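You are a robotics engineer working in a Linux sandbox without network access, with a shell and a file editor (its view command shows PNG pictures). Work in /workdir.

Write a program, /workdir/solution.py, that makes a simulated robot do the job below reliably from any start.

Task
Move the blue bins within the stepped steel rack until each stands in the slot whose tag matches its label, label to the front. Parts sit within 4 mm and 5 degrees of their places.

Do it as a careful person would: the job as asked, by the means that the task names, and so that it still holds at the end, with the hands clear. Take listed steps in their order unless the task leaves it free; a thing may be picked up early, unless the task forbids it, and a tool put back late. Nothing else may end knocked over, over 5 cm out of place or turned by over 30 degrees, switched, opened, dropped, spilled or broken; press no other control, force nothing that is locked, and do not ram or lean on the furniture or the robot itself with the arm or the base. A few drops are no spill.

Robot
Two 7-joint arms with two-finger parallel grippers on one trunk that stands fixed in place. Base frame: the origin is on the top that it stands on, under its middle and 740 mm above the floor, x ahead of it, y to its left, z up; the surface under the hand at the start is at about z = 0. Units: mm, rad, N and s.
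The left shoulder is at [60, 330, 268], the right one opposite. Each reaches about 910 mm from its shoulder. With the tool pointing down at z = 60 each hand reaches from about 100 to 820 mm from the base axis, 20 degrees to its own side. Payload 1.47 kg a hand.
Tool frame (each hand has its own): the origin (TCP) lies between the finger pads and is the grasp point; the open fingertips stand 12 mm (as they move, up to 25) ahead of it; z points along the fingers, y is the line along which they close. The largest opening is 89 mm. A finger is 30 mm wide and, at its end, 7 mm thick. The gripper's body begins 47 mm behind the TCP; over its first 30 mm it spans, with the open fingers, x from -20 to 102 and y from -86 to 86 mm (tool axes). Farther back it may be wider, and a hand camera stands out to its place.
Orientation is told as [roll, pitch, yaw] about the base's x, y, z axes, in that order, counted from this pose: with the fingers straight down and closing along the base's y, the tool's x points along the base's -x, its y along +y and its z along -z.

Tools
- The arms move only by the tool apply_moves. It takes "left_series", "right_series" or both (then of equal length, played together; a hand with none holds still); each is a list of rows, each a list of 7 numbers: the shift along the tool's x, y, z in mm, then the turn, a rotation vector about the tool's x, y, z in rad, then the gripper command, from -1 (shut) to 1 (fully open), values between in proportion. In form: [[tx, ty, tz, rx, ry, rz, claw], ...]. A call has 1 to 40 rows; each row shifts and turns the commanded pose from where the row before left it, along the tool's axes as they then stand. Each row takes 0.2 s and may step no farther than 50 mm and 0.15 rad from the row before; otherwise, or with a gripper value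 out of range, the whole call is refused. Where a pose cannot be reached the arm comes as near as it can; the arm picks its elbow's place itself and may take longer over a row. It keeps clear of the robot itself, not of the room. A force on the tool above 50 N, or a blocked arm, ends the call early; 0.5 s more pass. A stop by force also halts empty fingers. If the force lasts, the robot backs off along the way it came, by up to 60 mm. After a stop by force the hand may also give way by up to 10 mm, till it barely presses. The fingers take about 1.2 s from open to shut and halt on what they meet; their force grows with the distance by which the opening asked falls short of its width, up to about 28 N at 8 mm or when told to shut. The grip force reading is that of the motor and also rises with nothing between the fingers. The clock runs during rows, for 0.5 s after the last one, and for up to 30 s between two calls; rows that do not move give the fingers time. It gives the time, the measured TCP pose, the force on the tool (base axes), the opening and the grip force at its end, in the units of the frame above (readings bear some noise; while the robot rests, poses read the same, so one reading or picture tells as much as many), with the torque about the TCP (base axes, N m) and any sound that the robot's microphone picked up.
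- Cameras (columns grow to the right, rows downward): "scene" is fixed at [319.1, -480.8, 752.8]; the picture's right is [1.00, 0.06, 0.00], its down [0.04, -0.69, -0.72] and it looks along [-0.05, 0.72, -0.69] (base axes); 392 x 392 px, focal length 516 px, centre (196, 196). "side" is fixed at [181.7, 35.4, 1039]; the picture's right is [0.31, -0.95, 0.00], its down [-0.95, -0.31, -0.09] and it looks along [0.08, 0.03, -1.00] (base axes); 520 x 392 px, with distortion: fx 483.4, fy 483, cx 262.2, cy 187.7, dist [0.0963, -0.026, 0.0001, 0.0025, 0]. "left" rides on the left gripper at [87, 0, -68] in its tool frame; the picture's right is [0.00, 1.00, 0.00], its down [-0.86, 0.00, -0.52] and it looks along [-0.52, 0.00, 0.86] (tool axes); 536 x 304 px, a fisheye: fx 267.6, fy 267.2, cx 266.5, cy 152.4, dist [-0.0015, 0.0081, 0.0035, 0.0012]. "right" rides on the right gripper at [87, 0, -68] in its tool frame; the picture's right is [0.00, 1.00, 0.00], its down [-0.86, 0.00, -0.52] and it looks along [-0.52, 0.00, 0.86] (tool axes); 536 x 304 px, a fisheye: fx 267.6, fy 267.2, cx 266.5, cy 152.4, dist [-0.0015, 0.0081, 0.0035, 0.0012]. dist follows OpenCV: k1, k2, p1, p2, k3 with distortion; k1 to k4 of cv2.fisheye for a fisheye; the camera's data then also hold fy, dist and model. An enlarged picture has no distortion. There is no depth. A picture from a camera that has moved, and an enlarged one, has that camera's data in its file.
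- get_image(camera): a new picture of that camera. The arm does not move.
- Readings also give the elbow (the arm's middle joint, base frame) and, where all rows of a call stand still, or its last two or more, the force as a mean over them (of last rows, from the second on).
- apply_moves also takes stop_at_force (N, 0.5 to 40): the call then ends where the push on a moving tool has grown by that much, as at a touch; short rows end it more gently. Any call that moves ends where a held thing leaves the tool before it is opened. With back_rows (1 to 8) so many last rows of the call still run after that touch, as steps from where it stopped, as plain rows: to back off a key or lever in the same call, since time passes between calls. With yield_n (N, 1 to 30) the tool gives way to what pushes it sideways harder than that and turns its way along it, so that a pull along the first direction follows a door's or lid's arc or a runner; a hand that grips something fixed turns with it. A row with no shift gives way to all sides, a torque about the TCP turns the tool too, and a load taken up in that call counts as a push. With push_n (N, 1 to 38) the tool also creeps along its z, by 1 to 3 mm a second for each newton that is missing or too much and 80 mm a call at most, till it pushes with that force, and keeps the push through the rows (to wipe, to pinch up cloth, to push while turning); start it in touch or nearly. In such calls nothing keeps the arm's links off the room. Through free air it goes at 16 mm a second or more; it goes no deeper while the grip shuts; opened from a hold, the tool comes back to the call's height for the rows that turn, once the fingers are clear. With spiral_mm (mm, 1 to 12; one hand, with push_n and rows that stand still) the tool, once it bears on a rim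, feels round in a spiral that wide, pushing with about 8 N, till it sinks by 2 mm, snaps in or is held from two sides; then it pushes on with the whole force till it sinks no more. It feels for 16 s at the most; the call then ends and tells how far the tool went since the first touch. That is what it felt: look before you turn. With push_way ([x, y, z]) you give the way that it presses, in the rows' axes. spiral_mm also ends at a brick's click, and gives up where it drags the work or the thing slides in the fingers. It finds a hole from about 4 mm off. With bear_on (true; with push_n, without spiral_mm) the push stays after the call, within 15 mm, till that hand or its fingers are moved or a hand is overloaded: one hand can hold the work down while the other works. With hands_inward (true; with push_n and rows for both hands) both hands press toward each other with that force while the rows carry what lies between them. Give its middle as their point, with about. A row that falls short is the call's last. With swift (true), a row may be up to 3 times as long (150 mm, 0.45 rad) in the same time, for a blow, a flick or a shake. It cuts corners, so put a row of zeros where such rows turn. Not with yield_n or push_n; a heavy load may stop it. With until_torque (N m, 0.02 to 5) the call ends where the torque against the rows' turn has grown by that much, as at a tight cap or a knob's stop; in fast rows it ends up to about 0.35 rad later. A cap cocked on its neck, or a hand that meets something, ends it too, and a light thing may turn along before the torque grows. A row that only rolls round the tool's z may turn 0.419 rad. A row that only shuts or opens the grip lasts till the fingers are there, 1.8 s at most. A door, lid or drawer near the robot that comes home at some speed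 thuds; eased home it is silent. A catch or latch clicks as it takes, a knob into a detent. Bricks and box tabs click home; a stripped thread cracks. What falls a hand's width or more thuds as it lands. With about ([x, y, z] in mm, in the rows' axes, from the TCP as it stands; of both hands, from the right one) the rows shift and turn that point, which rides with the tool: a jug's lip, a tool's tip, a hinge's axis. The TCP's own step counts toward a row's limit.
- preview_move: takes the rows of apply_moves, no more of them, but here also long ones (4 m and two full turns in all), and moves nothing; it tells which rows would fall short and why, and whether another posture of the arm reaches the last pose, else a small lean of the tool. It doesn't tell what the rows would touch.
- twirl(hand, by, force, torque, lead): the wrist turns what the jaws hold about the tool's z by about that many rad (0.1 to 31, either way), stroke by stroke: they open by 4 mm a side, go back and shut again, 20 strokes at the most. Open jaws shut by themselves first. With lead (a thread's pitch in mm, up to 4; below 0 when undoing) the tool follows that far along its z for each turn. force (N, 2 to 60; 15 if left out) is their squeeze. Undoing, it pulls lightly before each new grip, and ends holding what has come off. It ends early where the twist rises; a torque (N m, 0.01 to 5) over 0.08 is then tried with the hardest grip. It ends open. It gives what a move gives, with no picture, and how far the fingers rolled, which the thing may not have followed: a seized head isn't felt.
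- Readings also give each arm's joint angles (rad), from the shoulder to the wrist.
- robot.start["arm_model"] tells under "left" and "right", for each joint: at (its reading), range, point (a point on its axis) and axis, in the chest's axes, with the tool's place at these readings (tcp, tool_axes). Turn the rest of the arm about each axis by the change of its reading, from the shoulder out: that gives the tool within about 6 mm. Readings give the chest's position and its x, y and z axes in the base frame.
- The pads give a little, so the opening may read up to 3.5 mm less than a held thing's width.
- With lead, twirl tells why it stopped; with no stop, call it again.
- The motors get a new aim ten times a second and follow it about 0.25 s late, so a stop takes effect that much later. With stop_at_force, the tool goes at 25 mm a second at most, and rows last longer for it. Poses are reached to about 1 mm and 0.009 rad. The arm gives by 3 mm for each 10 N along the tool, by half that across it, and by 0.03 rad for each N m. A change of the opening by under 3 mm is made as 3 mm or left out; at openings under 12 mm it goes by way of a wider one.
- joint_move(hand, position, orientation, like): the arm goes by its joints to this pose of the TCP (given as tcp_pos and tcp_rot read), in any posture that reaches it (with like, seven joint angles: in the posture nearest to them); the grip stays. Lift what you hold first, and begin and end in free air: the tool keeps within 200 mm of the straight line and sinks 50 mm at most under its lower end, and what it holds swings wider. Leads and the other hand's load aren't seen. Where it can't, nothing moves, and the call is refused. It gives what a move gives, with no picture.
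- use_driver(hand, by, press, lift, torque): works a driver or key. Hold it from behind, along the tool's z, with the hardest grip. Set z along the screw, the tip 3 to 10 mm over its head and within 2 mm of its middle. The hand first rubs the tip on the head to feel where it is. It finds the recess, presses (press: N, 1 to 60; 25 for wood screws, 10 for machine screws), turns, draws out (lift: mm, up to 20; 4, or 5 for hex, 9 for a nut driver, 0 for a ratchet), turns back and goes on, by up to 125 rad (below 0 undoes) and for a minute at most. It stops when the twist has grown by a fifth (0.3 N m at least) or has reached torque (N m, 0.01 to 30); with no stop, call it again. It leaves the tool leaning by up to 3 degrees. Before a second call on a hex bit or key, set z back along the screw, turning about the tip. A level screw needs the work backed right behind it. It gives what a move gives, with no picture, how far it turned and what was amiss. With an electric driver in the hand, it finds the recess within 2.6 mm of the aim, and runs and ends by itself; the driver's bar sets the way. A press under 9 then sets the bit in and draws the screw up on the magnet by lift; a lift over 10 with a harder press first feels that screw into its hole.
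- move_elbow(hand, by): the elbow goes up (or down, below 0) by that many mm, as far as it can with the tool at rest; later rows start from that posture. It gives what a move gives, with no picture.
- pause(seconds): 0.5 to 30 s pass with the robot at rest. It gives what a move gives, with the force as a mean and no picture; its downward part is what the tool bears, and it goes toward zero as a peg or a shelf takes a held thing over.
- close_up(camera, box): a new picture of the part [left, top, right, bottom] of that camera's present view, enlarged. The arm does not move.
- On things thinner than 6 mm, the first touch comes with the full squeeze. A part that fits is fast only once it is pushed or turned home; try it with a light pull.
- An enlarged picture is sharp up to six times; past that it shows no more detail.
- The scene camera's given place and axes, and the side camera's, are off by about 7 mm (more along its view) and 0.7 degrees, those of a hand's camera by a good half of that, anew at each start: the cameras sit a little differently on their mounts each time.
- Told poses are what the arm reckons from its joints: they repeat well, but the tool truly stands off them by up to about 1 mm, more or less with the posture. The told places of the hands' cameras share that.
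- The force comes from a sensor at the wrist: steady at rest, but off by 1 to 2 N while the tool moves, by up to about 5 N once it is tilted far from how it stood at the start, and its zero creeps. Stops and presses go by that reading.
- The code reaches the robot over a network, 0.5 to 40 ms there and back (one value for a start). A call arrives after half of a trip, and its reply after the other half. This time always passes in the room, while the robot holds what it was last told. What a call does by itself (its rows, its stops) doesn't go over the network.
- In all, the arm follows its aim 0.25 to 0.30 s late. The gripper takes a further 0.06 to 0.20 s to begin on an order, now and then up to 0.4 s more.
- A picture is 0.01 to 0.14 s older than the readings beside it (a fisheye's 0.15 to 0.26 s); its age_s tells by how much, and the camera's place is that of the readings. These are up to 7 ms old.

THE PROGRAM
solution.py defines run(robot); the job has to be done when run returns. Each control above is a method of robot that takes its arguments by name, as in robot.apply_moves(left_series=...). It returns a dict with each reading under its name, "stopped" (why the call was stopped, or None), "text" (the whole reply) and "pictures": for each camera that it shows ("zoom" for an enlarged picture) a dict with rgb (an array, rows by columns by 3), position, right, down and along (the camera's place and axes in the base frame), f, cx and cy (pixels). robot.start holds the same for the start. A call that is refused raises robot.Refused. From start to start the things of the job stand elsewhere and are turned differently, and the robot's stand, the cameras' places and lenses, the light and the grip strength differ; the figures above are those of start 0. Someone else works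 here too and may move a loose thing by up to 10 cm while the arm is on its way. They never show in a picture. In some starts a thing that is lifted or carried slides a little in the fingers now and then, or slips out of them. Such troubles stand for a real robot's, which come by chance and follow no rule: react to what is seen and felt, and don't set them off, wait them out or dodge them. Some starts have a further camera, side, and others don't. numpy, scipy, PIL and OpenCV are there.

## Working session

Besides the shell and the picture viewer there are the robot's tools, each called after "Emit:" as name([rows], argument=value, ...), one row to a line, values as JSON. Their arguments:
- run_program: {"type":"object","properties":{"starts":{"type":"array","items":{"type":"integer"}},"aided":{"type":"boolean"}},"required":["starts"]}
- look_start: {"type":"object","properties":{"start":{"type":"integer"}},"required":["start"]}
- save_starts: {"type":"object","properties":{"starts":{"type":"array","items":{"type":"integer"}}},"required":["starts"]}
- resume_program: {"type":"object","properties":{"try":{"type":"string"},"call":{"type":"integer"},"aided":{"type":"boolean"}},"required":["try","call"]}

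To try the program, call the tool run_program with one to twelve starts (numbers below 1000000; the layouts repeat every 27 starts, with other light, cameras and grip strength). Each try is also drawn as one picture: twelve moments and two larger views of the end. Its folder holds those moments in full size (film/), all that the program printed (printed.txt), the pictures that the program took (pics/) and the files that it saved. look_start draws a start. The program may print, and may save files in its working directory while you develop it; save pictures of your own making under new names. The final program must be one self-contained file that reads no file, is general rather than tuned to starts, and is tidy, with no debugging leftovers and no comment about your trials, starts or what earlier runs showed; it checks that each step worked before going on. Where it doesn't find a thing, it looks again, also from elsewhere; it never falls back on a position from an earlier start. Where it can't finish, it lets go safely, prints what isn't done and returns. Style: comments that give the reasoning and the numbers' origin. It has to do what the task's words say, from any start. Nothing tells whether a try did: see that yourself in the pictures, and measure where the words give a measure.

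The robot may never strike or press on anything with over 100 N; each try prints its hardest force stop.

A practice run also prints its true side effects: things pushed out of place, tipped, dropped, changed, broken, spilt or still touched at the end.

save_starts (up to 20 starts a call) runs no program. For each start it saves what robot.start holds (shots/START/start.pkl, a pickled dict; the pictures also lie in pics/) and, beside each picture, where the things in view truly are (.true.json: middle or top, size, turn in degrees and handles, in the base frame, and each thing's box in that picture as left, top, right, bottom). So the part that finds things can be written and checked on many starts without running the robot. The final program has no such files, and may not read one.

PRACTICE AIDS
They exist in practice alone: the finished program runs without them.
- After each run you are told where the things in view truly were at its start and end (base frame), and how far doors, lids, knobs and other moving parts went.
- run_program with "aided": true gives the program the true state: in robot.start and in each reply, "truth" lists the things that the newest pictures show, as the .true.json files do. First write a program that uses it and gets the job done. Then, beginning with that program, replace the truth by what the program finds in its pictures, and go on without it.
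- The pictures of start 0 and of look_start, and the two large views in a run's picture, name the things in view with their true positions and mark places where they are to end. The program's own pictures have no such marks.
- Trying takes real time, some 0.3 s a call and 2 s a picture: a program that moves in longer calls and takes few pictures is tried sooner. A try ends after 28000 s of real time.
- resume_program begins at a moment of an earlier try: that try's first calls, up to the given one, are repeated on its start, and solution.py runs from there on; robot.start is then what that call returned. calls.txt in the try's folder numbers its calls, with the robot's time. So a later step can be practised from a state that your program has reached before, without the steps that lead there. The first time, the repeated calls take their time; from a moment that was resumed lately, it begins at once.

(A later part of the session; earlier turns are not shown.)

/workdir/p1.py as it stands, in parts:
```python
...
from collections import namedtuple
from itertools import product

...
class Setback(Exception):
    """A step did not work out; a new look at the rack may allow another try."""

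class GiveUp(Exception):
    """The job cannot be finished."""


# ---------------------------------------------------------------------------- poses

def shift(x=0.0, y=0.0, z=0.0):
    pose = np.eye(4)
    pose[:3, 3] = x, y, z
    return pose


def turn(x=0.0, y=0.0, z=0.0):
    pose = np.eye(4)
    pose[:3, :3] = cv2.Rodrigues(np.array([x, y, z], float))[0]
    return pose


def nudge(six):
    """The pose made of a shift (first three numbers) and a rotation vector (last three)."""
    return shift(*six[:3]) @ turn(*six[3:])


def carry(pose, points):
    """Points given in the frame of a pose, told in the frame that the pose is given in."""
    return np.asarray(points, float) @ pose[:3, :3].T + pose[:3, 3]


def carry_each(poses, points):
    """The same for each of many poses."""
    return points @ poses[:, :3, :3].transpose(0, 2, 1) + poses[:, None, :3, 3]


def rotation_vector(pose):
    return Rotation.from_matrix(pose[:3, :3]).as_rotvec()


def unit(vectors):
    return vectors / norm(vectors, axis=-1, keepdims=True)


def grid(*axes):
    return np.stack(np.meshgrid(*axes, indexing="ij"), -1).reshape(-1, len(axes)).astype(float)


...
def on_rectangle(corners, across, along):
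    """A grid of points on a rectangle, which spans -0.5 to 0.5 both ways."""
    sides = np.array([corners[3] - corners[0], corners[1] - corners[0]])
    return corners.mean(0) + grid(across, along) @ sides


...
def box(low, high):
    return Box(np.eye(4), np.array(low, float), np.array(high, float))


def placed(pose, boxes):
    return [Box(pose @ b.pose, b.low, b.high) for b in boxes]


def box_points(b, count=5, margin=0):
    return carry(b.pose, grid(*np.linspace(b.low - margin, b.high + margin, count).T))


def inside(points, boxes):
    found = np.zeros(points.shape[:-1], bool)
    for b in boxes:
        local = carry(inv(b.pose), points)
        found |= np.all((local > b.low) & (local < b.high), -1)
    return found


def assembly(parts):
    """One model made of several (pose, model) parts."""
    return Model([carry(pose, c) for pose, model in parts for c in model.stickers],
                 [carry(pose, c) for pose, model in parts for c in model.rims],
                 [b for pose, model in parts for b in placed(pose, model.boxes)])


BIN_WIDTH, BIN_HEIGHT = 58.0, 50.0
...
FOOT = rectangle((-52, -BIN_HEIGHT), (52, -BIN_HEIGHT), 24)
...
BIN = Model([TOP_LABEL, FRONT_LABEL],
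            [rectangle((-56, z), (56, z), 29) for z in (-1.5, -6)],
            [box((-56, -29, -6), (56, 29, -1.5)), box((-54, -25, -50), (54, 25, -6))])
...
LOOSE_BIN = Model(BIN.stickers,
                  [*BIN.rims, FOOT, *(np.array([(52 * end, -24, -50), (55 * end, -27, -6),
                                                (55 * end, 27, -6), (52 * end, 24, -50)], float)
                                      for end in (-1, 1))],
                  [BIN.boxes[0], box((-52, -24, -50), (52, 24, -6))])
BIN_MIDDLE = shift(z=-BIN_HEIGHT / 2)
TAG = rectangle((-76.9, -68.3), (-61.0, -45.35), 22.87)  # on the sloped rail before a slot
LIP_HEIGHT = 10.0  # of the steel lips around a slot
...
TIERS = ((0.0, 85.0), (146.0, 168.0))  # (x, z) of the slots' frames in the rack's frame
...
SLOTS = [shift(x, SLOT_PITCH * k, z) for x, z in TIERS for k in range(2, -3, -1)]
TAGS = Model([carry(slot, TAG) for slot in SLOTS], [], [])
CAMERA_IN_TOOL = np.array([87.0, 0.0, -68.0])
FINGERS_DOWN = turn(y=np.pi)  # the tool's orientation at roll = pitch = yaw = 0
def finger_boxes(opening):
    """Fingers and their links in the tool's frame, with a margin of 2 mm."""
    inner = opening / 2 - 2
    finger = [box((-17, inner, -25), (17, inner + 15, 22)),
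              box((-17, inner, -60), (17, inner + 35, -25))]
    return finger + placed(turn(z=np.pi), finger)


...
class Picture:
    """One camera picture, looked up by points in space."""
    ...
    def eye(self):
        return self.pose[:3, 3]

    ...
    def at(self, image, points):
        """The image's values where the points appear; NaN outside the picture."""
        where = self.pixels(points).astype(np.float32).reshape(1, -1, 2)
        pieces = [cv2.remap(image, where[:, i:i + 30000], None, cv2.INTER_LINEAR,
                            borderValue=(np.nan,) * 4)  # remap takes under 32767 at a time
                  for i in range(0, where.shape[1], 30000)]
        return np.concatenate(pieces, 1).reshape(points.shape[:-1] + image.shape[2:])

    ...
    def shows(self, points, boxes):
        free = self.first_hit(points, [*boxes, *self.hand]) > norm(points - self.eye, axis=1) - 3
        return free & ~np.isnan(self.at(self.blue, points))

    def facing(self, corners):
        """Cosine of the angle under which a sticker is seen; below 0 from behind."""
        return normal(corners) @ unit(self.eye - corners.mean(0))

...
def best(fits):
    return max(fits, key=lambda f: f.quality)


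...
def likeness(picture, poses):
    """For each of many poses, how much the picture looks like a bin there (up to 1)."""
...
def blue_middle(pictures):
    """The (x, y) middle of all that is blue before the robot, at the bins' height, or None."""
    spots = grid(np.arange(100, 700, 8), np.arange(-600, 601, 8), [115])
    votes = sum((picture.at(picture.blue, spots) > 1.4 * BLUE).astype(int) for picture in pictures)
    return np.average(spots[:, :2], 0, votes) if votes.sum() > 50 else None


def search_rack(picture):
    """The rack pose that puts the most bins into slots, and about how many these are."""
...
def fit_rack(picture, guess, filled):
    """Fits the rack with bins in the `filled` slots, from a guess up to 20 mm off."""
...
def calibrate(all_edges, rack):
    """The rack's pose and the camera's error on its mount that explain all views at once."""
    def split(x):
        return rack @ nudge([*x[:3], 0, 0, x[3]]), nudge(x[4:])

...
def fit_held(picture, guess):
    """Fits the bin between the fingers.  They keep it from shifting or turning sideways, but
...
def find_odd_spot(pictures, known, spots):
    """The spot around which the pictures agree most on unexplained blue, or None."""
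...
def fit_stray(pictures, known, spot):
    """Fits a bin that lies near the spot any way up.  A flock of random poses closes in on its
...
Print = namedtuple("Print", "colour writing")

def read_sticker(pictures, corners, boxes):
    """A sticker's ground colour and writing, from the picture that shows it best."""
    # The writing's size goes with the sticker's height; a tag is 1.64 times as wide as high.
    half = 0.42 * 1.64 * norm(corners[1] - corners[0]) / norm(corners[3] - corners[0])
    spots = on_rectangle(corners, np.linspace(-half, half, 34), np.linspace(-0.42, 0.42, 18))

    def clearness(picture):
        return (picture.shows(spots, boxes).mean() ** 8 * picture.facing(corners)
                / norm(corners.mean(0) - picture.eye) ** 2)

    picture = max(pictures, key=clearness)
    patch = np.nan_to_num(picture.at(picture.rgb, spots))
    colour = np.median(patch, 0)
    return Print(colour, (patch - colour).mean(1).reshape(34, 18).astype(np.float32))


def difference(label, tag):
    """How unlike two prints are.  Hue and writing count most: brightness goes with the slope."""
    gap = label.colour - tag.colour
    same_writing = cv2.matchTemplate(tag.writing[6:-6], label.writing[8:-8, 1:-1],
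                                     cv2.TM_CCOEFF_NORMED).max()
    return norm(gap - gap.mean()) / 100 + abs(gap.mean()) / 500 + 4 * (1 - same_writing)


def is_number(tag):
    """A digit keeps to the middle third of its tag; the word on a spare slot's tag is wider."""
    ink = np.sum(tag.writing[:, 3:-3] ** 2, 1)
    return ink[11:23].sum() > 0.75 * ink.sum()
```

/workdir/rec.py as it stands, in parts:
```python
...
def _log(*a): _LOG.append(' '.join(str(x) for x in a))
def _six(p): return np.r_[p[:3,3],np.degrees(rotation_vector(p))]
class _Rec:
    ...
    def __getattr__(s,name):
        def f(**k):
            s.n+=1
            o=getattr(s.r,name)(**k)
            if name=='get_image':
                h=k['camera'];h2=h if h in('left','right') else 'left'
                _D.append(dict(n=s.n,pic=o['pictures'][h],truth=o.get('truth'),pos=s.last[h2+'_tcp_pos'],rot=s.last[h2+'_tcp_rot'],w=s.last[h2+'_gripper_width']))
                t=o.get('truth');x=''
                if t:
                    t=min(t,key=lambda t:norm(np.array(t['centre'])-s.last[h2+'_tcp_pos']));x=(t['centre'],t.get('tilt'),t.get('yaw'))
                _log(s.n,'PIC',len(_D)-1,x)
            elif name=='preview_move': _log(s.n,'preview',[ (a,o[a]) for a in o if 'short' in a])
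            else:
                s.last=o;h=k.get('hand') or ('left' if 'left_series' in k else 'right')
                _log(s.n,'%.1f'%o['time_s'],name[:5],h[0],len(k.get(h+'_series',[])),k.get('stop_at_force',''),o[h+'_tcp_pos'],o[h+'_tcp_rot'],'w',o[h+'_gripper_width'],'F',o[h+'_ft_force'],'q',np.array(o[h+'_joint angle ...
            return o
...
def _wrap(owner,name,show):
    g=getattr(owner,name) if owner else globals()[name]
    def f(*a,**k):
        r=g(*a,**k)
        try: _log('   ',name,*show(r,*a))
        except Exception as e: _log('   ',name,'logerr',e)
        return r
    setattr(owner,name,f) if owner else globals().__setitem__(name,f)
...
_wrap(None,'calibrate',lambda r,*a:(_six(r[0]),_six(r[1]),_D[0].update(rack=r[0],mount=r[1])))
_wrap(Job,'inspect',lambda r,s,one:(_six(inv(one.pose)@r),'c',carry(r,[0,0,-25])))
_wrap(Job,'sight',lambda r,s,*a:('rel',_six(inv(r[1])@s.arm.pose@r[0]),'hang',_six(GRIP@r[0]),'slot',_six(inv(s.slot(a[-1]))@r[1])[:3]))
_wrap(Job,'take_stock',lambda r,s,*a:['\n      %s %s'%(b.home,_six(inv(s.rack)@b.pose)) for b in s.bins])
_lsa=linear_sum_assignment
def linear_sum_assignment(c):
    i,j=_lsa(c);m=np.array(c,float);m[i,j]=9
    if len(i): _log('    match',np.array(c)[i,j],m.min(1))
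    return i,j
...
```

```bash
cd /workdir && cat > p2.py <<'E'


# ---------------------------------------------------------------------------- the arm

OPEN, SHUT = 0.8, -1.0  # 0.8 is 80 mm: each finger is then midway between two neighbouring bins
FREE_HEIGHT = 400.0  # far enough above the rack for joint moves, which may sag by 50 mm


def position(pose):
    return pose[:3, 3]


def at_height(pose, z):
    return shift(z=z - pose[2, 3]) @ pose


def view(x, y, z, pitch, yaw=0.0):
    """The tool pose that puts the hand camera at (x, y, z); at pitch 0.55 it looks down."""
    return shift(x, y, z) @ turn(z=yaw) @ turn(y=pitch) @ FINGERS_DOWN @ shift(*-CAMERA_IN_TOOL)


class Arm:
    """One arm with its gripper and camera.  Moves are reckoned from the measured pose."""

    def __init__(self, robot, hand):
        self.robot, self.hand = robot, hand
        self.side = 1 if hand == "left" else -1
        self.shoulder = shift(60, 330 * self.side)
        self.reply = robot.start
        self.claw = 1.0
        self.mount = np.eye(4)  # how the camera truly sits, in its told frame

    def reading(self, name):
        return np.array(self.reply[f"{self.hand}_{name}"])

    @property
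    def pose(self):
        spin = Rotation.from_euler("xyz", self.reading("tcp_rot")).as_rotvec()
        return nudge([*self.reading("tcp_pos"), *spin]) @ FINGERS_DOWN

    @property
    def holds_bin(self):
        # A bin is 48 to 58 across, and the pads give by up to 3.5.
        return self.claw == SHUT and 44 < self.reading("gripper_width") < 62

    def bearing(self, pose):
        x, y, _ = position(inv(self.shoulder) @ pose)
        return np.arctan2(y, x)

    def heading(self, pose):
        """The tool's yaw, counted so that it never jumps within the wrist's range.  The wrist's
        stop lies where the camera points to the shoulder; the elbow adds 0.4 rad to that."""
        *_, z, w = Rotation.from_matrix((pose @ inv(FINGERS_DOWN))[:3, :3]).as_quat()
        stop = self.bearing(pose) - 0.4 * self.side
        return stop + (2 * np.arctan2(z, w) - stop) % (2 * np.pi * self.side)

    def route(self, start, goal, height):
        """Up to the height, across and down, turning the way round that the wrist can go."""
        first, last = (at_height(pose, max(pose[2, 3], height)) for pose in (start, goal))
        a, b = (np.array([*position(pose), self.heading(pose)]) for pose in (first, last))
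        between = np.linspace(a, b, 2 + int(abs(b[3] - a[3]) / 2))[1:-1]
        return [first, *(shift(*p[:3]) @ turn(z=p[3]) @ FINGERS_DOWN for p in between), last, goal]

    def rows(self, path, step, twist=0.12):
        """Rows that lead straight from pose to pose, `step` mm or `twist` rad at a time."""
        rows, here = [], self.pose
        for goal in path:
            change = inv(here) @ goal
            way, spin = position(change), rotation_vector(change)
            count = int(np.ceil(max(norm(way) / step, norm(spin) / twist, 1)))
            rows += [[*carry(turn(*(-spin * i / count)), way / count), *(spin / count), self.claw]
                     for i in range(count)]
            here = goal
        return np.array(rows).tolist()

    def reaches(self, *path):
        try:
            reply = self.robot.preview_move(**{f"{self.hand}_series": self.rows(path, 150, 0.6)})
        except self.robot.Refused:
            return False
        return not any("fall short" in key for key in reply)

    def feel(self, *path, step=5, force=None):
        """Follows the path; tells whether a touch of `force` N (or anything else) stopped it."""
        # The still row at the end lets the arm come to rest before the next picture.
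        rows = self.rows(path, step) + [[0, 0, 0, 0, 0, 0, self.claw]]
        guard = {"stop_at_force": force} if force else {}
        for first in range(0, len(rows), 40):
            series = {f"{self.hand}_series": rows[first:first + 40]}
            self.reply = self.robot.apply_moves(**series, **guard)
            if self.reply["stopped"]:
                return True
        return False

    def move(self, *path, force=None):
        """Follows a path that should be free; slowly if it is to stop at a touch."""
        if self.feel(*path, step=5 if force else 30, force=force):
            raise Setback(self.reply["stopped"])
        error = inv(self.pose) @ path[-1]
        if norm(position(error)) > 5 or norm(rotation_vector(error)) > 0.05:  # 5 times the usual
            raise Setback("the arm fell short of its aim")

    def rise(self, z):
        if self.pose[2, 3] < z:
            self.move(at_height(self.pose, z))

    def grip(self, claw):
        self.claw = claw
        self.feel()

    def swing_to(self, pose):
        """Goes there in a posture (elbow up, wrist short of its stop) that serves all slots."""
        angles = Rotation.from_matrix((pose @ inv(FINGERS_DOWN))[:3, :3]).as_euler("xyz")
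        self.reply = self.robot.joint_move(
            hand=self.hand, position=position(pose).tolist(), orientation=angles.tolist(),
            like=[1.0, -0.4, -0.4, 2.0, -0.1, 1.5, -2.4])

    def stand_aside(self):
        """Swings the raised arm round its shoulder till it points 25 degrees outward."""
        self.rise(FREE_HEIGHT)
        self.move(self.shoulder @ turn(z=np.radians(25 * self.side)) @ shift(360, 0, FREE_HEIGHT)
                  @ turn(z=-self.bearing(self.pose)) @ FINGERS_DOWN)

    def look(self):
        data = self.robot.get_image(camera=self.hand)["pictures"][self.hand]
        picture = Picture(data, placed(self.pose, finger_boxes(self.reading("gripper_width"))))
        picture.pose = picture.told @ self.mount
        return picture


# ---------------------------------------------------------------------------- room to move

# The tool in the frame of the bin that it grips across its width.  At 10 mm under the rim the
# fingertips stay just above the slot's lips.  The lean of 0.2 rad lets the arm reach slots
# close to its shoulder.
GRIP = shift(2, 0, -10) @ turn(y=0.2) @ FINGERS_DOWN
# A stray may be gripped from any of its four long sides; the best grips come first.
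STRAY_GRIPS = [BIN_MIDDLE @ turn(x=quarter * np.pi / 2) @ shift(x, 0, z) @ turn(y=way * lean)
               @ turn(z=half * np.pi) @ FINGERS_DOWN
               for z, lean, x, way, half, quarter
               in product((12, 20, 28), (0.2, 0.5, 0.8), (0, -25, 25), (1, -1), range(2), range(4))]
APPROACH = 58.0  # this far from the grip, the open fingertips are 30 mm clear of the bin

# Points of the hand in the tool's frame: fingers (open to gripping), links, body and wrist.
FINGER_POINTS = grid((-15, 0, 15), (-47, -40, -30, 30, 40, 47), range(-24, 25, 8))
BODY_POINTS = np.vstack([grid((-15, 15), (-70, -55, 55, 70), [-30]),
                         grid(np.linspace(-20, 102, 7), np.linspace(-86, 86, 9), (-47, -77, -110)),
                         grid((-50, 0, 50), (-50, 0, 50), range(-300, -109, 38))])
HAND_POINTS = np.vstack([FINGER_POINTS, BODY_POINTS])
# In the rack's frame: the table, the two tiers up to their lips, and the side frames.
FIXTURES = [box((-2000, -2000, -500), (2000, 2000, 3)),
            box((-80, -250, 0), (60, 250, 45)), box((66, -250, 0), (206, 250, 128)),
            *(box((front, y - 19, 0), (back, y + 19, top)) for y in (-264, 264)
              for front, back, top in ((-80, 60, 80), (55, 225, 165)))]
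TRUNK = box((-500, -80, 0), (60, 80, 1200))  # the mast between the shoulders

# How a bin can stand on the table: upright, or on its back end, whose rim tips it by 5 degrees.
UPRIGHT = shift(z=BIN_HEIGHT)
ON_END = shift(25, 0, 56.3) @ turn(y=np.radians(85))


def approach(grip):
    """The pose from which the hand comes: as nearly from above as the bin's sides allow."""
    closing = grip[:3, 1]
    return shift(*APPROACH * unit((0, 0, 1) - closing[2] * closing)) @ grip


def foot_offsets(pose, slot):
    """How far a bin's four foot corners are from their places in a slot, in the slot's axes."""
    return carry(inv(slot) @ pose, FOOT) - FOOT


def is_seated(pose, slot):
    """Within the job's 4 mm and 5 degrees, and no corner even halfway up a lip."""
    error = inv(slot) @ pose
    return (norm(error[:2, 3]) < 4 and norm(rotation_vector(error)) < np.radians(5)
            and abs(foot_offsets(pose, slot)[:, 2]).max() < LIP_HEIGHT / 2)


def obstructs(pose, slot):
    """Whether a bin reaches into the room through which a slot's bin goes in and out."""
    shaft = placed(slot, [box((-58, -31, -45), (58, 31, 200))])
    return any(inside(box_points(b), shaft).any() for b in placed(pose, BIN.boxes))


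def bin_boxes(poses):
    return [b for pose in poses for b in placed(pose, BIN.boxes)]


# ---------------------------------------------------------------------------- what is where

Bin = namedtuple("Bin", "pose home")  # home: index of the slot whose tag matches, or None
PROOF = 0.4  # a right fit confirms 0.55 to 1 of the edges, a fit to clutter up to 0.3
NEARBY = (4, 4, 4, 0.04, 0.04, 0.04)  # how far a bin may be from where it was last seen


class Scene:
    """Rack, tags and bins, as the arm's camera finds them."""

    def __init__(self, arm, hint):
        self.arm, self.hint = arm, hint
        self.rack = None
        self.tags = {}  # slot index -> Print, for the slots that carry a number
        self.bins = []
        self.bench = None  # a bare spot on the table, once one was needed

    @property
    def slots(self):
        return self.rack @ np.array(SLOTS)

    def slot_of(self, pose):
        return next((i for i, slot in enumerate(self.slots) if is_seated(pose, slot)), None)

    def settled(self, pose):
        """A seated bin's height and tilt are known better from its slot than from a picture."""
        index = self.slot_of(pose)
        return pose if index is None else shift(*(pose - self.slots[index])[:2, 3]) @ self.slots[index]

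    def poses(self, but=None):
        return [one.pose for one in self.bins if one is not but]

    def forget(self, one):
        self.bins = [other for other in self.bins if other is not one]

    def has_room(self, points, but=None):
        obstacles = [TRUNK, *placed(self.rack, FIXTURES), *bin_boxes(self.poses(but))]
        return not inside(points, obstacles).any()

    def look_from(self, views):
        """Pictures from those of the tool poses that the arm can take."""
        arm, pictures = self.arm, []
        arm.claw = 1.0
        for goal in views:
            route = arm.route(arm.pose, goal, 300)  # over a stray that lies on the upper bins
            if self.has_room(carry(goal, HAND_POINTS)) and arm.reaches(*route):
                arm.move(*route)
                pictures.append(arm.look())
        return pictures

    def find_rack(self):
        """Looks down from where the first pictures showed blue, then from elsewhere."""
        spots = [(380, 0), (380, 250), (380, -250), (300, 120), (300, -120)]
        self.arm.rise(FREE_HEIGHT)
        for x, y in spots if self.hint is None else [self.hint, *spots]:
            try:
                self.arm.swing_to(view(x - 50, y, 600, 0.45))
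            except self.arm.robot.Refused:
                continue
            picture = self.arm.look()
            rack, score = search_rack(picture)
            if score > 2.5:  # each bin in a slot gives about 0.8
                return rack, picture
        raise Setback("the rack was not found")

    def measure_rack(self):
        """Finds the rack's pose and the camera's mount; returns the pictures taken for it."""
        self.rack, overview = self.find_rack()
        # Half of the mean, since a rough pose lowers the likeness of all bins.
        alike = likeness(overview, self.slots)
        filled = np.flatnonzero(alike > alike.mean() / 2)
        # With the wrist turned, the mount's error turns too and so stands out from the rack's.
        # The three views from the front show every tag and label past the fingers.
        views = [view(40, 0, 400, 0.45, 1.5 * self.arm.side),
                 *(view(-70, y, 400, 0.3) for y in (144, 0, -144))]
        pictures = [overview, *self.look_from(self.rack @ np.array(views))]
        fits = [fit_rack(picture, self.rack, filled) for picture in pictures]
        edges = [f.edges[0] for f in fits if f.quality > PROOF]
        if len(edges) < 4:
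            raise Setback("the rack could not be measured")
        self.rack, self.arm.mount = calibrate(edges, self.rack)
        for picture in pictures:
            picture.pose = picture.told @ self.arm.mount
        return pictures

    def bins_in_slots(self, pictures):
        slots, poses = self.slots, []
        filled = np.max([likeness(picture, slots) for picture in pictures], 0) > 0.4
        known = {self.slot_of(one.pose) for one in self.bins}
        for i in np.flatnonzero(filled):
            others = bin_boxes(slots[filled & (np.arange(len(slots)) != i)])
            found = fit(pictures, BIN, slots[i], NEARBY, others)
            if found.quality > PROOF and is_seated(found.pose, slots[i]):
                poses.append(self.settled(found.pose))
            elif i in known and len(self.bins) < len(self.tags):  # a lost bin may lie on it
                poses.append(slots[i])
        return poses

    def find_strays(self, pictures, poses):
        """Looks over the rack and round it for bins outside the slots, and adds what it finds
        (and the pictures it takes) to the two lists."""
        side = self.arm.side
        views = [self.rack @ view(x, y, 450, 0.45, 1.5 * side)
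                 for x, y in ((150, -200), (230, 0), (150, 200), (150, 380 * side))]
        pictures += self.look_from(views)
        spots = carry(self.rack, grid(range(-200, 450, 10), range(-600, 601, 10), range(25, 230, 15)))
        for _ in range(len(self.tags) - len(poses) + 1):
            spot = find_odd_spot(pictures, bin_boxes(poses), spots)
            if spot is None or len(poses) >= len(self.tags):
                return
            above = shift(*spot[:2], max(spot[2] + 240, 370))
            above = above @ turn(z=self.arm.bearing(above) + 1.2 * side)
            close = self.look_from([above @ view(x, y, 0, pitch) for x, y, pitch in (
                (0, 170, 0.45), (-170, 0, 0.1), (0, -170, 0.45), (150, 0, 0.9))])
            pictures += close
            found = fit_stray(pictures, bin_boxes(poses), spot)
            if found.quality > PROOF:
                poses.append(self.settled(found.pose))
            spots = spots[norm(spots - spot, axis=1) > 60]

    def survey(self):
        """Finds rack and bins anew, and gives each bin the slot whose tag is like its label."""
        pictures = self.measure_rack()
        poses = self.bins_in_slots(pictures[1:])
        if not self.tags:
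            tags = [read_sticker(pictures, [carry(slot, TAG)], bin_boxes(poses))
                    for slot in self.slots]
            self.tags = {i: tag for i, tag in enumerate(tags) if is_number(tag)}
        if len(poses) < len(self.tags):
            self.find_strays(pictures, poses)
        if not (poses and self.tags):
            raise Setback("no bins or no tags were made out")
        labels = [read_sticker(pictures, carry(pose, BIN.stickers), bin_boxes(poses))
                  for pose in poses]
        costs = np.array([[difference(label, tag) for tag in self.tags.values()]
                          for label in labels])
        homes = {i: list(self.tags)[j] for i, j in zip(*linear_sum_assignment(costs))
                 if costs[i, j] < 2}  # like prints differ by less than 0.8
        self.bins = [Bin(pose, homes.get(i)) for i, pose in enumerate(poses)]

    def find_bench(self):
        """A spot of bare table beside or behind the rack with room for the hand, or None."""
        side = self.arm.side
        for x, y in ((170, 430 * side), (100, -430 * side), (360, 0)):
            if self.bench is not None:
                break
            spot = self.rack @ shift(x, y)
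            for picture in self.look_from([spot @ view(0, 0, 420, 0.35, 1.5 * side)]):
                points = carry(spot, grid(range(-80, 81, 8), range(-80, 81, 8), [0]))
                colours = picture.at(picture.rgb, points[picture.shows(points, [])])
                # Wood grain and soft shadows stay within a quarter of the table's colour.
                if np.mean(abs(colours / np.median(colours, 0) - 1).max(1) > 0.25) < 0.02:
                    self.bench = spot
        return self.bench

    def inspect(self, one):
        """Measures a standing bin from where the hand is."""
        model = LOOSE_BIN if self.slot_of(one.pose) is None else BIN
        found = fit([self.arm.look()], model, one.pose, NEARBY, bin_boxes(self.poses(but=one)))
        if found.quality < PROOF or self.slot_of(found.pose) != self.slot_of(one.pose):
            self.forget(one)
            raise Setback("a bin is not where it should be")
        return self.settled(found.pose)

    def sight(self, hang, index):
        """Measures the carried bin (in the tool's frame) and a slot in one picture."""
        if not self.arm.holds_bin:
            raise Setback("a bin slipped out of the fingers")
        picture = self.arm.look()
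        held = fit_held(picture, self.arm.pose @ hang)
        slot = fit([picture], assembly([(inv(SLOTS[index]), TAGS)]), self.slots[index],
                   (2, 2, 2, 0.002, 0.002, 0.003), bin_boxes([held.pose, *self.poses()]))
        if min(held.quality, slot.quality) < PROOF:
            raise Setback("the carried bin or its slot could not be made out")
        return inv(self.arm.pose) @ held.pose, slot.pose


# ---------------------------------------------------------------------------- the job

# goal: where the bin is to stand.  index: of that slot, or None on the table.
Move = namedtuple("Move", "bin grip goal index")


class Job:
    """Chooses the moves and makes them."""

    def __init__(self, robot):
        hint = blue_middle([Picture(data) for data in robot.start["pictures"].values()])
        on_right = hint is not None and hint[1] < -40  # either arm reaches a rack in the middle
        self.arm = Arm(robot, "right" if on_right else "left")
        self.idle_arm = Arm(robot, "left" if on_right else "right")
        self.scene = Scene(self.arm, hint)
        self.refuge = None  # the tool pose at which the carried bin can be let go

    # ---- planning

    def carry_height(self, move):
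        """A bin hangs 40 under the TCP, or 80 on end, and may slide and tip by 40 more."""
        tops = [box_points(b, 2)[:, 2].max() for b in bin_boxes(self.scene.poses())]
        return max([TIERS[-1][1], *tops]) + (87 if move.grip is GRIP else 140)

    def into_slots(self, one, indices):
        scene = self.scene
        for index in indices:
            if not any(obstructs(pose, scene.slots[index]) for pose in scene.poses(but=one)):
                yield Move(one, GRIP, scene.slots[index], index)

    def onto_bench(self, one):
        """The hand can tip a bin by a quarter turn at a time, so one that lies on its side or
        its face is first stood on end and then upright."""
        grips = [grip for grip in STRAY_GRIPS if self.can_grip(one, one.pose, grip)]
        if grips and self.scene.find_bench() is not None:
            for stance, grip, yaw in product((UPRIGHT, ON_END), grips, (90, 180, 270, 0)):
                goal = self.scene.bench @ turn(z=np.radians(yaw) * self.arm.side) @ stance
                yield Move(one, grip, goal, None)

    def useful_moves(self):
        """The moves that bring the job forward, the most urgent first."""
        scene = self.scene
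        homes = [one.home for one in scene.bins]
        spare = [i for i in range(len(SLOTS)) if i not in homes]
        nearest = sorted(scene.bins, key=lambda one: norm(position(one.pose - self.arm.pose)[:2]))
        for one in nearest:  # strays first: they may lie on other bins
            if scene.slot_of(one.pose) is None:
                yield from self.into_slots(one, [] if one.home is None else [one.home])
                yield from self.into_slots(one, range(len(SLOTS)))
                yield from self.onto_bench(one)
        waiting = [one for one in nearest if scene.slot_of(one.pose) not in (None, one.home)
                   and not any(obstructs(pose, one.pose) for pose in scene.poses(but=one))]
        for one in waiting:
            yield from self.into_slots(one, [] if one.home is None else [one.home])
        for one in waiting:  # they stand in each other's slots, so one has to make way
            if scene.slot_of(one.pose) in homes:
                yield from self.into_slots(one, spare)

    def can_grip(self, one, pose, grip):
        """Whether the hand, leaning 60 degrees at most, has room at a bin with that pose."""
        tool = pose @ grip
        sweep = carry_each(np.linspace(tool, approach(tool), 4), HAND_POINTS)
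        return (tool[2, 2] < -0.5 and not inside(carry(grip, BODY_POINTS), BIN.boxes).any()
                and self.scene.has_room(sweep, but=one))

    def is_possible(self, move):
        one, arm = move.bin, self.arm
        if not all(self.can_grip(one, pose, move.grip) for pose in (move.goal, one.pose)):
            return False
        if self.scene.slot_of(one.pose) is not None:  # the arm's posture serves all slots
            return True
        start, end, height = one.pose @ move.grip, move.goal @ move.grip, self.carry_height(move)
        return arm.reaches(*arm.route(arm.pose, start, height), *arm.route(start, end, height))

    def next_move(self):
        return next(filter(self.is_possible, self.useful_moves()), None)

    # ---- moving bins

    def pick(self, move):
        """Lifts the bin just off its place; returns its pose in the tool's frame."""
        arm = self.arm
        arm.claw = OPEN
        arm.move(*arm.route(arm.pose, approach(move.bin.pose @ move.grip), self.carry_height(move)))
        pose = self.scene.inspect(move.bin)
        for higher in (0, 3):  # if it will not lift, the fingertips have pinched the lips too
            tool = shift(z=higher) @ pose @ move.grip
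            arm.move(approach(tool), tool, force=8)
            self.refuge = tool
            arm.grip(SHUT)
            hang = inv(arm.pose) @ pose
            if arm.holds_bin and not arm.feel(shift(z=LIP_HEIGHT + 5) @ arm.pose, force=10):
                self.scene.forget(move.bin)
                self.refuge = move.goal @ inv(hang)
                return hang
            arm.grip(OPEN)
        raise Setback("a bin could not be lifted")

    def line_up(self, hang, index, aside):
        """Brings the bin level over the lips; returns its hang and the pose to lower it to."""
        for _ in range(4):
            hang, slot = self.scene.sight(hang, index)
            aim = slot @ shift(*aside)
            hover = shift(z=LIP_HEIGHT + 4) @ aim
            if np.all(abs(foot_offsets(self.arm.pose @ hang, hover)) < (1.2, 1, 3)):
                break
            if self.arm.feel(hover @ inv(hang), force=4):
                break
        return hang, aim

    def seat(self, hang, index):
        """Lowers the bin into a slot, again and a little aside until it is seen to be seated."""
        arm = self.arm
        for aside in ((0, 0), (0, 0), (-2, 0), (2, 0), (0, -1.5), (0, 1.5)):
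            hang, aim = self.line_up(hang, index, aside)
            arm.feel(shift(z=-3) @ aim @ inv(hang), step=3, force=3)
            hang, slot = self.scene.sight(hang, index)
            if is_seated(arm.pose @ hang, slot):
                return
            lowest = foot_offsets(arm.pose @ hang, slot)[:, 2].min()
            arm.move(shift(z=max(LIP_HEIGHT - lowest, 0) + 4) @ arm.pose, force=10)
        raise Setback("a bin would not go into its slot")

    def make(self, move):
        arm = self.arm
        hang = self.pick(move)
        # The last 90 mm (a slide, and the height of a bin that may be in the way) go by feel.
        arm.move(*arm.route(arm.pose, shift(z=90) @ self.refuge, self.carry_height(move)))
        if move.index is None:
            arm.feel(shift(z=-8) @ self.refuge, step=3, force=3)
        else:
            self.seat(hang, move.index)
        arm.grip(OPEN)
        arm.move(approach(arm.pose), force=8)
        pose = self.scene.inspect(Bin(move.goal, move.bin.home))
        self.scene.bins.append(Bin(pose, move.bin.home))

    def withdraw(self):
        """Sets down a bin that is still held, and takes the hand up; all of it by feel."""
        arm = self.arm
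        if arm.holds_bin:
            if norm(position(self.refuge - arm.pose)[:2]) > 15:
                arm.feel(*arm.route(arm.pose, shift(z=50) @ self.refuge, 300), force=8)
            arm.feel(at_height(arm.pose, self.refuge[2, 3] - 3), step=3, force=3)
        arm.grip(OPEN)
        arm.feel(approach(arm.pose), force=15)

    def sort(self):
        """Moves bins until a fresh look at the rack leaves nothing to do; tells if it got there."""
        for _ in range(8):
            try:
                if self.scene.rack is None:
                    self.idle_arm.stand_aside()
                self.scene.survey()
                # No bin needs more than three moves.
                moves = islice(iter(self.next_move, None), 3 * len(self.scene.bins))
                made = [self.make(move) for move in moves]
                if not made:
                    return True
            except (Setback, self.arm.robot.Refused) as reason:
                print(f"Looking again: {reason}")
                self.withdraw()
        return False

    def not_done(self):
        scene = self.scene
        right = {one.home for one in scene.bins if scene.slot_of(one.pose) == one.home}
        return [f"slot {i % 5 + 1} from the left in the {('lower', 'upper')[i // 5]} tier"
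                for i in scene.tags if i not in right]


def run(robot):
    job = Job(robot)
    checked = job.sort()
    job.arm.feel(at_height(job.arm.pose, FREE_HEIGHT), step=30)
    for slot in job.not_done():
        print(f"Not done: {slot} does not hold its bin.")
    if not checked:
        print("Not done: too many setbacks; the rack has had no final check.")
    elif not job.not_done():
        print("Done: every numbered slot holds its bin.")
E
python - <<'E'
s=open('p1.py').read()
s=s.replace("from itertools import product","from itertools import islice, product")
s=s.replace('''

class GiveUp(Exception):
    """The job cannot be finished."""
''','')
old=s[s.index('def read_sticker'):s.index('def difference')]
new='''def read_sticker(pictures, copies, boxes):
    """A sticker's ground colour and writing, from the picture and the copy of it seen best."""
    def spots(corners):
        # The writing's size goes with the sticker's height; a tag is 1.64 times as wide as high.
        half = 0.42 * 1.64 * norm(corners[1] - corners[0]) / norm(corners[3] - corners[0])
        return on_rectangle(corners, np.linspace(-half, half, 34), np.linspace(-0.42, 0.42, 18))

    def clearness(choice):
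        picture, corners = choice
        return (picture.shows(spots(corners), boxes).mean() ** 8 * picture.facing(corners)
                / norm(corners.mean(0) - picture.eye) ** 2)

    picture, corners = max(product(pictures, copies), key=clearness)
    patch = np.nan_to_num(picture.at(picture.rgb, spots(corners)))
    colour = np.median(patch, 0)
    return Print(colour, (patch - colour).mean(1).reshape(34, 18).astype(np.float32))


'''
open('p1.py','w').write(s.replace(old,new))
s=open('rec.py').read()
s=s.replace("_wrap(Job,'inspect'","_wrap(Scene,'inspect'").replace("_wrap(Job,'sight'","_wrap(Scene,'sight'").replace("s.slot(a[-1])","s.slots[a[-1]]").replace("_wrap(Job,'take_stock'","_wrap(Scene,'survey'")
s=s.replace("_lsa=linear","""_wrap(None,'fit_stray',lambda r,P,known,spot:('%.2f'%r.quality,'spot',spot,'c',carry(r.pose,[0,0,-25]),'tilt %.0f'%np.degrees(np.arccos(min(1,r.pose[2,2]))),_D[-1].update(stray=(len(P),[tuple(b) for b in known],spot,r.pose,P[0].pose))))
_wrap(Job,'next_move',lambda r,s:(None,) if r is None else ('home',r.bin.home,'to',r.index,_six(r.goal),'grip',_six(r.grip@inv(FINGERS_DOWN))))
_fit=fit
def fit(P,model,guess,spread,*a,**k):
    r=_fit(P,model,guess,spread,*a,**k)
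    if spread is NEARBY or spread[0]==2: _log('    fitq','bin%d'%min(len(P),2) if spread is NEARBY else 'slot','%.2f'%r.quality,_six(inv(guess)@r.pose))
    return r
_lsa=linear""")
s=s.replace("[ (a,o[a]) for a in o if 'short' in a]","[str(o[a])[:150] for a in o if 'short' in a]")
open('rec.py','w').write(s)
E
cat > drop2.py <<'E'


import os
def run(robot):
    # practice harness: drop one bin on its way, then let the job recover until no stray is left
    rng=np.random.default_rng(int(os.getcwd().split('start')[-1].split('_')[0]))
    job=Job(robot);job.idle_arm.stand_aside();sc=job.scene;sc.survey();arm=job.arm
    one=sc.bins[rng.integers(8)];job.pick(Move(one,GRIP,sc.slots[one.home],one.home))
    rows=arm.rows([at_height(arm.pose,255),at_height(sc.slots[one.home]@GRIP,255)],25)
    for r in rows[rng.integers(0,len(rows)-1):]: r[6]=.45
    arm.reply=robot.apply_moves(left_series=rows);arm.grip(1.0)
    nm=job.next_move
    job.next_move=lambda: nm() if any(sc.slot_of(b.pose) is None for b in sc.bins) else None
    job.sort();print('bins',len(sc.bins),'strays',sum(sc.slot_of(b.pose) is None for b in sc.bins))
E
cat p1.py p2.py drop2.py rec.py > solution.py && python -c "import solution"
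```

```text
(no output)
```

Emit:
run_program(starts=[115,116,119,120], aided=true)

```text
start 115: the program ran to its end; ended at 141 s after 117 calls; force stops 2, the hardest at 50 N; side effects: none; picture: runs/012_start115/film.png
truly, at the start (base frame, mm): numbered bin middle [338.0, -192.0, 143.0], turned -90.0 degrees; numbered bin middle [192.0, -192.0, 60.0], turned -90.0 degrees; numbered bin middle [192.0, 192.0, 60.0], turned -90.0 degrees; numbered bin middle [338.0, 96.0, 143.0], turned -90.0 degrees; numbered bin middle [192.0, 96.0, 60.0], turned -90.0 degrees; numbered bin middle [338.0, -96.0, 143.0], turned -90.0 degrees; numbered bin middle [192.0, 0.0, 60.0], turned -90.0 degrees; numbered bin middle [338.0, 192.0, 143.0], turned -90.0 degrees
truly, at the end (base frame, mm): numbered bin middle [338.0, -192.0, 143.0], turned -90.0 degrees; numbered bin middle [192.0, -192.0, 60.0], turned -90.0 degrees; numbered bin middle [192.0, 192.0, 60.0], turned -90.0 degrees; numbered bin middle [346.0, -17.0, 156.0], turned -74.0 degrees; numbered bin middle [192.0, 96.0, 60.0], turned -90.0 degrees; numbered bin middle [338.0, -97.0, 143.0], turned -89.0 degrees; numbered bin middle [192.0, 0.0, 60.0], turned -90.0 degrees; numbered bin middle [338.0, 192.0, 143.0], turned -90.0 degrees
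Looking again: stopped in row 11 (left hand): the force on the tool passed its limit at 50 N (the readings are from after the stop); the commanded pose is now the measured one
Looking again: stopped in row 2 (left hand): the arm was blocked; the commanded pose is now the measured one
Looking again: the arm fell short of its aim
Looking again: the arm fell short of its aim
Looking again: the arm fell short of its aim
Looking again: the arm fell short of its aim
Looking again: the arm fell short of its aim
Looking again: stopped in row 11 (left hand): the force on the tool passed its limit at 50 N (the readings are from after the stop); the commanded pose is now the measured one
bins 7 strays 0

start 116: the program ran to its end; ended at 182 s after 110 calls; force stops 0; side effects: none; picture: runs/012_start116/film.png
truly, at the start (base frame, mm): numbered bin middle [388.0, -142.0, 143.0], turned -90.0 degrees; numbered bin middle [242.0, -142.0, 60.0], turned -90.0 degrees; numbered bin middle [242.0, 242.0, 60.0], turned -90.0 degrees; numbered bin middle [388.0, 146.0, 143.0], turned -90.0 degrees; numbered bin middle [242.0, 146.0, 60.0], turned -90.0 degrees; numbered bin middle [388.0, -46.0, 143.0], turned -90.0 degrees; numbered bin middle [242.0, 50.0, 60.0], turned -90.0 degrees; numbered bin middle [388.0, 242.0, 143.0], turned -90.0 degrees
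truly, at the end (base frame, mm): numbered bin middle [388.0, -142.0, 143.0], turned -90.0 degrees; numbered bin middle [242.0, -142.0, 60.0], turned -90.0 degrees; numbered bin middle [242.0, 242.0, 60.0], turned -90.0 degrees; numbered bin middle [388.0, 146.0, 143.0], turned -90.0 degrees; numbered bin middle [243.0, 146.0, 60.0], turned -90.0 degrees; numbered bin middle [388.0, -46.0, 143.0], turned -90.0 degrees; numbered bin middle [242.0, 50.0, 60.0], turned -90.0 degrees; numbered bin middle [388.0, 242.0, 143.0], turned -90.0 degrees
Looking again: the arm fell short of its aim
bins 8 strays 0

start 119: the program ran to its end; ended at 136 s after 95 calls; force stops 0; side effects: none; picture: runs/012_start119/film.png
truly, at the start (base frame, mm): numbered bin middle [388.0, -142.0, 143.0], turned -90.0 degrees; numbered bin middle [242.0, -142.0, 60.0], turned -90.0 degrees; numbered bin middle [242.0, 242.0, 60.0], turned -90.0 degrees; numbered bin middle [388.0, 146.0, 143.0], turned -90.0 degrees; numbered bin middle [242.0, 146.0, 60.0], turned -90.0 degrees; numbered bin middle [388.0, -46.0, 143.0], turned -90.0 degrees; numbered bin middle [242.0, 50.0, 60.0], turned -90.0 degrees; numbered bin middle [388.0, 242.0, 143.0], turned -90.0 degrees
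truly, at the end (base frame, mm): numbered bin middle [388.0, -142.0, 143.0], turned -90.0 degrees; numbered bin middle [243.0, -46.0, 60.0], turned -91.0 degrees; numbered bin middle [242.0, 242.0, 60.0], turned -90.0 degrees; numbered bin middle [388.0, 145.0, 143.0], turned -90.0 degrees; numbered bin middle [242.0, 146.0, 60.0], turned -90.0 degrees; numbered bin middle [388.0, -46.0, 143.0], turned -90.0 degrees; numbered bin middle [242.0, 50.0, 60.0], turned -90.0 degrees; numbered bin middle [388.0, 242.0, 143.0], turned -90.0 degrees
bins 8 strays 0

start 120: the program ran to its end; ended at 298 s after 189 calls; force stops 0; side effects: none; picture: runs/012_start120/film.png
truly, at the start (base frame, mm): numbered bin middle [388.0, -42.0, 143.0], turned -90.0 degrees; numbered bin middle [242.0, -42.0, 60.0], turned -90.0 degrees; numbered bin middle [242.0, 342.0, 60.0], turned -90.0 degrees; numbered bin middle [388.0, 246.0, 143.0], turned -90.0 degrees; numbered bin middle [242.0, 246.0, 60.0], turned -90.0 degrees; numbered bin middle [388.0, 54.0, 143.0], turned -90.0 degrees; numbered bin middle [242.0, 150.0, 60.0], turned -90.0 degrees; numbered bin middle [388.0, 342.0, 143.0], turned -90.0 degrees
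truly, at the end (base frame, mm): numbered bin middle [388.0, 341.0, 143.0], turned -90.0 degrees; numbered bin middle [388.0, 245.0, 143.0], turned -90.0 degrees; numbered bin middle [388.0, 150.0, 143.0], turned -90.0 degrees; numbered bin middle [388.0, 54.0, 143.0], turned -90.0 degrees; numbered bin middle [242.0, 246.0, 60.0], turned -90.0 degrees; numbered bin middle [243.0, 342.0, 60.0], turned -90.0 degrees; numbered bin middle [250.0, 161.0, 74.0], turned 76.0 degrees; numbered bin middle [243.0, 53.0, 60.0], turned -90.0 degrees
bins 8 strays 1
```

```bash
cd /workdir && cat > lg <<'E'
#!/bin/bash
grep -vE "fit_rack|fitq bin2|^      [0-9N]|survey|calibrate|preview \[\]|fit_held|fitq slot" runs/$1/log.txt | sed -e 's/stopped in row [0-9]* ([a-z]* hand): the//' -e 's/force on the tool cha.*/TOUCH/' -e 's/  */ /g' | cut -c1-${2:-150}
E
chmod +x lg; ./lg 012_start115 | grep -v PIC | sed -n '20,34p'; echo; ./lg 012_start116 | grep -B3 -A3 -E "next_move" | grep -v PIC| head -14; echo;  ./lg 012_start120 | grep -E "fit_stray|next_move.*None|fitq" | head -8
```

```text
31 50.9 apply l 16 [181.1, 144.1, 309.8] [-0.003, 0.297, 0.002] w 88.6 F [-0.4, -0.3, -0.4] q [ 0.45 -0.75 0.21 2.4 0.31 1.73 -2.54] 
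34 53.1 apply l 8 [179.7, 0.3, 308.4] [0.004, 0.3, -0.004] w 88.6 F [-0.2, -0.1, -0.4] q [ 0.5 -0.36 0.46 2.12 0.39 1.55 -2.28] 
37 55.4 apply l 8 [181.5, -144.9, 309.1] [-0.002, 0.302, 0.002] w 88.6 F [-0.3, 0.0, -0.3] q [ 0.59 0.14 0.64 1.68 0.2 1.45 -1.94] 
40 61.9 apply l 16 [345.1, -150.9, 351.6] [0.002, 0.45, 1.497] w 88.6 F [0.8, 1.1, -0.4] q [ 0.45 0. 0.49 1.82 0.34 1. -0.85] 
43 64.8 apply l 11 [422.5, 49.0, 351.2] [-0.004, 0.452, 1.506] w 88.6 F [0.8, 1.3, -0.2] q [ 0.27 -0.24 0.18 2.03 0.49 1.21 -1.34] 
46 67.6 apply l 11 [345.1, 248.6, 352.0] [0.0, 0.447, 1.5] w 88.6 F [0.9, 0.8, -0.3] q [ 0.1 -0.64 -0.13 2.3 0.37 1.51 -1.67] 
49 70.3 apply l 10 [344.6, 429.1, 350.6] [0.0, 0.449, 1.5] w 88.6 F [0.7, 0.9, -0.5] q [ 0. -0.46 -0.48 2.1 0.18 1.67 -2.06] 
52 73.8 apply l 13 [342.5, 159.4, 272.0] [-0.002, 0.455, 0.326] w 88.6 F [0.2, -0.1, -0.6] q [ 0.48 -0.22 -0.13 2.14 0.26 1.58 -2.5 ] 
55 76.6 apply l 11 [266.0, -46.6, 293.0] [0.005, 0.094, 0.328] w 88.6 F [-0.1, 0.2, 0.0] q [ 0.69 -0.15 0.31 2.01 0.14 1.31 -1.86] 
57 preview ['row 3 (row 3: the arm is stretched; short by 7.0 mm and 0.017 rad; another posture of the arm reaches the last pose)']
59 79.4 apply l 13 [478.8, 25.5, 301.0] [-0.011, 0.839, 0.323] w 88.6 F [0.4, 0.5, -0.4] q [ 0.31 0.7 0.1 0.96 0.54 2.09 -2.29] force on the tool pass
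60 80.6 apply l 1 [478.0, 26.4, 301.5] [-0.009, 0.841, 0.319] w 80.3 F [0.5, 0.2, -1.0] q [ 0.3 0.71 0.1 0.96 0.54 2.09 -2.29] 
61 81.4 apply l 13 15 [477.4, 27.0, 302.1] [-0.004, 0.845, 0.323] w 80.3 F [0.2, 0.1, -1.2] q [ 0.3 0.7 0.1 0.96 0.54 2.1 -2.29] arm was blocked (hand
62 82.3 apply l 5 [475.1, 27.8, 305.8] [0.005, 0.85, 0.328] w 80.3 F [0.5, 0.1, -0.8] q [ 0.3 0.7 0.1 0.95 0.54 2.11 -2.28] arm was blocked; the comma
63 83.0 apply l 1 [474.7, 27.9, 305.0] [0.007, 0.852, 0.328] w 80.3 F [0.5, 0.1, -0.9] q [ 0.3 0.7 0.1 0.95 0.54 2.11 -2.28] 

 match [0.25 0.24 0.58 0.32 0.23 0.31 0.24 0.29] [1.3 1.7 1.51 1.06 1.97 0.86 2.12 1.64]
68 107.2 apply l 16 [414.8, 538.3, 327.6] [0.0, 0.347, 1.506] w 88.7 F [-0.1, -0.5, -0.9] q [-0.49 -0.04 -0.18 1.8 0.24 1.63 -2.33] 
 next_move home 9 to None [411.2 480.43 50.14 0. 0. 90.09] grip [ 0. 0. 3. 0. 11.46 0. ]
71 113.1 apply l 24 [237.9, 118.1, 145.3] [0.38, 0.168, 0.075] w 80.0 F [-1.2, 0.1, 1.5] q [ 0.09 -0.29 0.81 2.48 0.11 1.27 -2.31] 
 fitq bin1 0.85 [-0.6 0.58 0.59 -0.28 -1.51 -0.26]
--
 fitq bin1 0.94 [ 0.09 1.17 -0.99 -0.35 -1.02 0.04]
 inspect [ 0.09 1.17 -0.99 -0.35 -1.02 0.04] c [410.19 480.96 24.16]
 next_move home 9 to 1 [241.73 146.17 85.14 0. 0. 0.09] grip [ 2. 0. -10. 0. 11.46 0. ]
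82 140.9 apply l 13 [409.9, 482.7, 96.9] [-0.003, 0.183, 1.571] w 79.5 F [0.2, -0.1, -0.3] q [-0.4 -0.02 -0.09 2.46 0.23 0.79 -2.23] 
 fitq bin1 1.00 [-0.01 0. 0.22 -0.14 -0.47 0.03]

 fitq bin1 1.00 [-0.54 0.41 0.14 0.02 0.27 -0.07]
 fit_stray 0.74 spot [252.82 161.77 68.55] c [251.57 160.33 69.68] tilt 118 None
 fitq bin1 1.00 [-0.33 0.09 0.45 -0.02 -0.03 -0.13]
 fitq bin1 1.00 [ 0.72 -0.77 0.44 0.17 0.01 0.01]
 fitq bin1 1.00 [-0.29 -0.54 -0.59 -0.09 0.05 -0.05]
 fitq bin1 1.00 [-0.61 -0.81 0.24 -0.05 0.26 -0.09]
 fitq bin1 1.00 [ 0.22 -0.23 0.23 -0.32 -0.3 -0.17]
 fitq bin1 1.00 [-0.48 -0.1 -0.26 0.03 0.04 -0.06]
```

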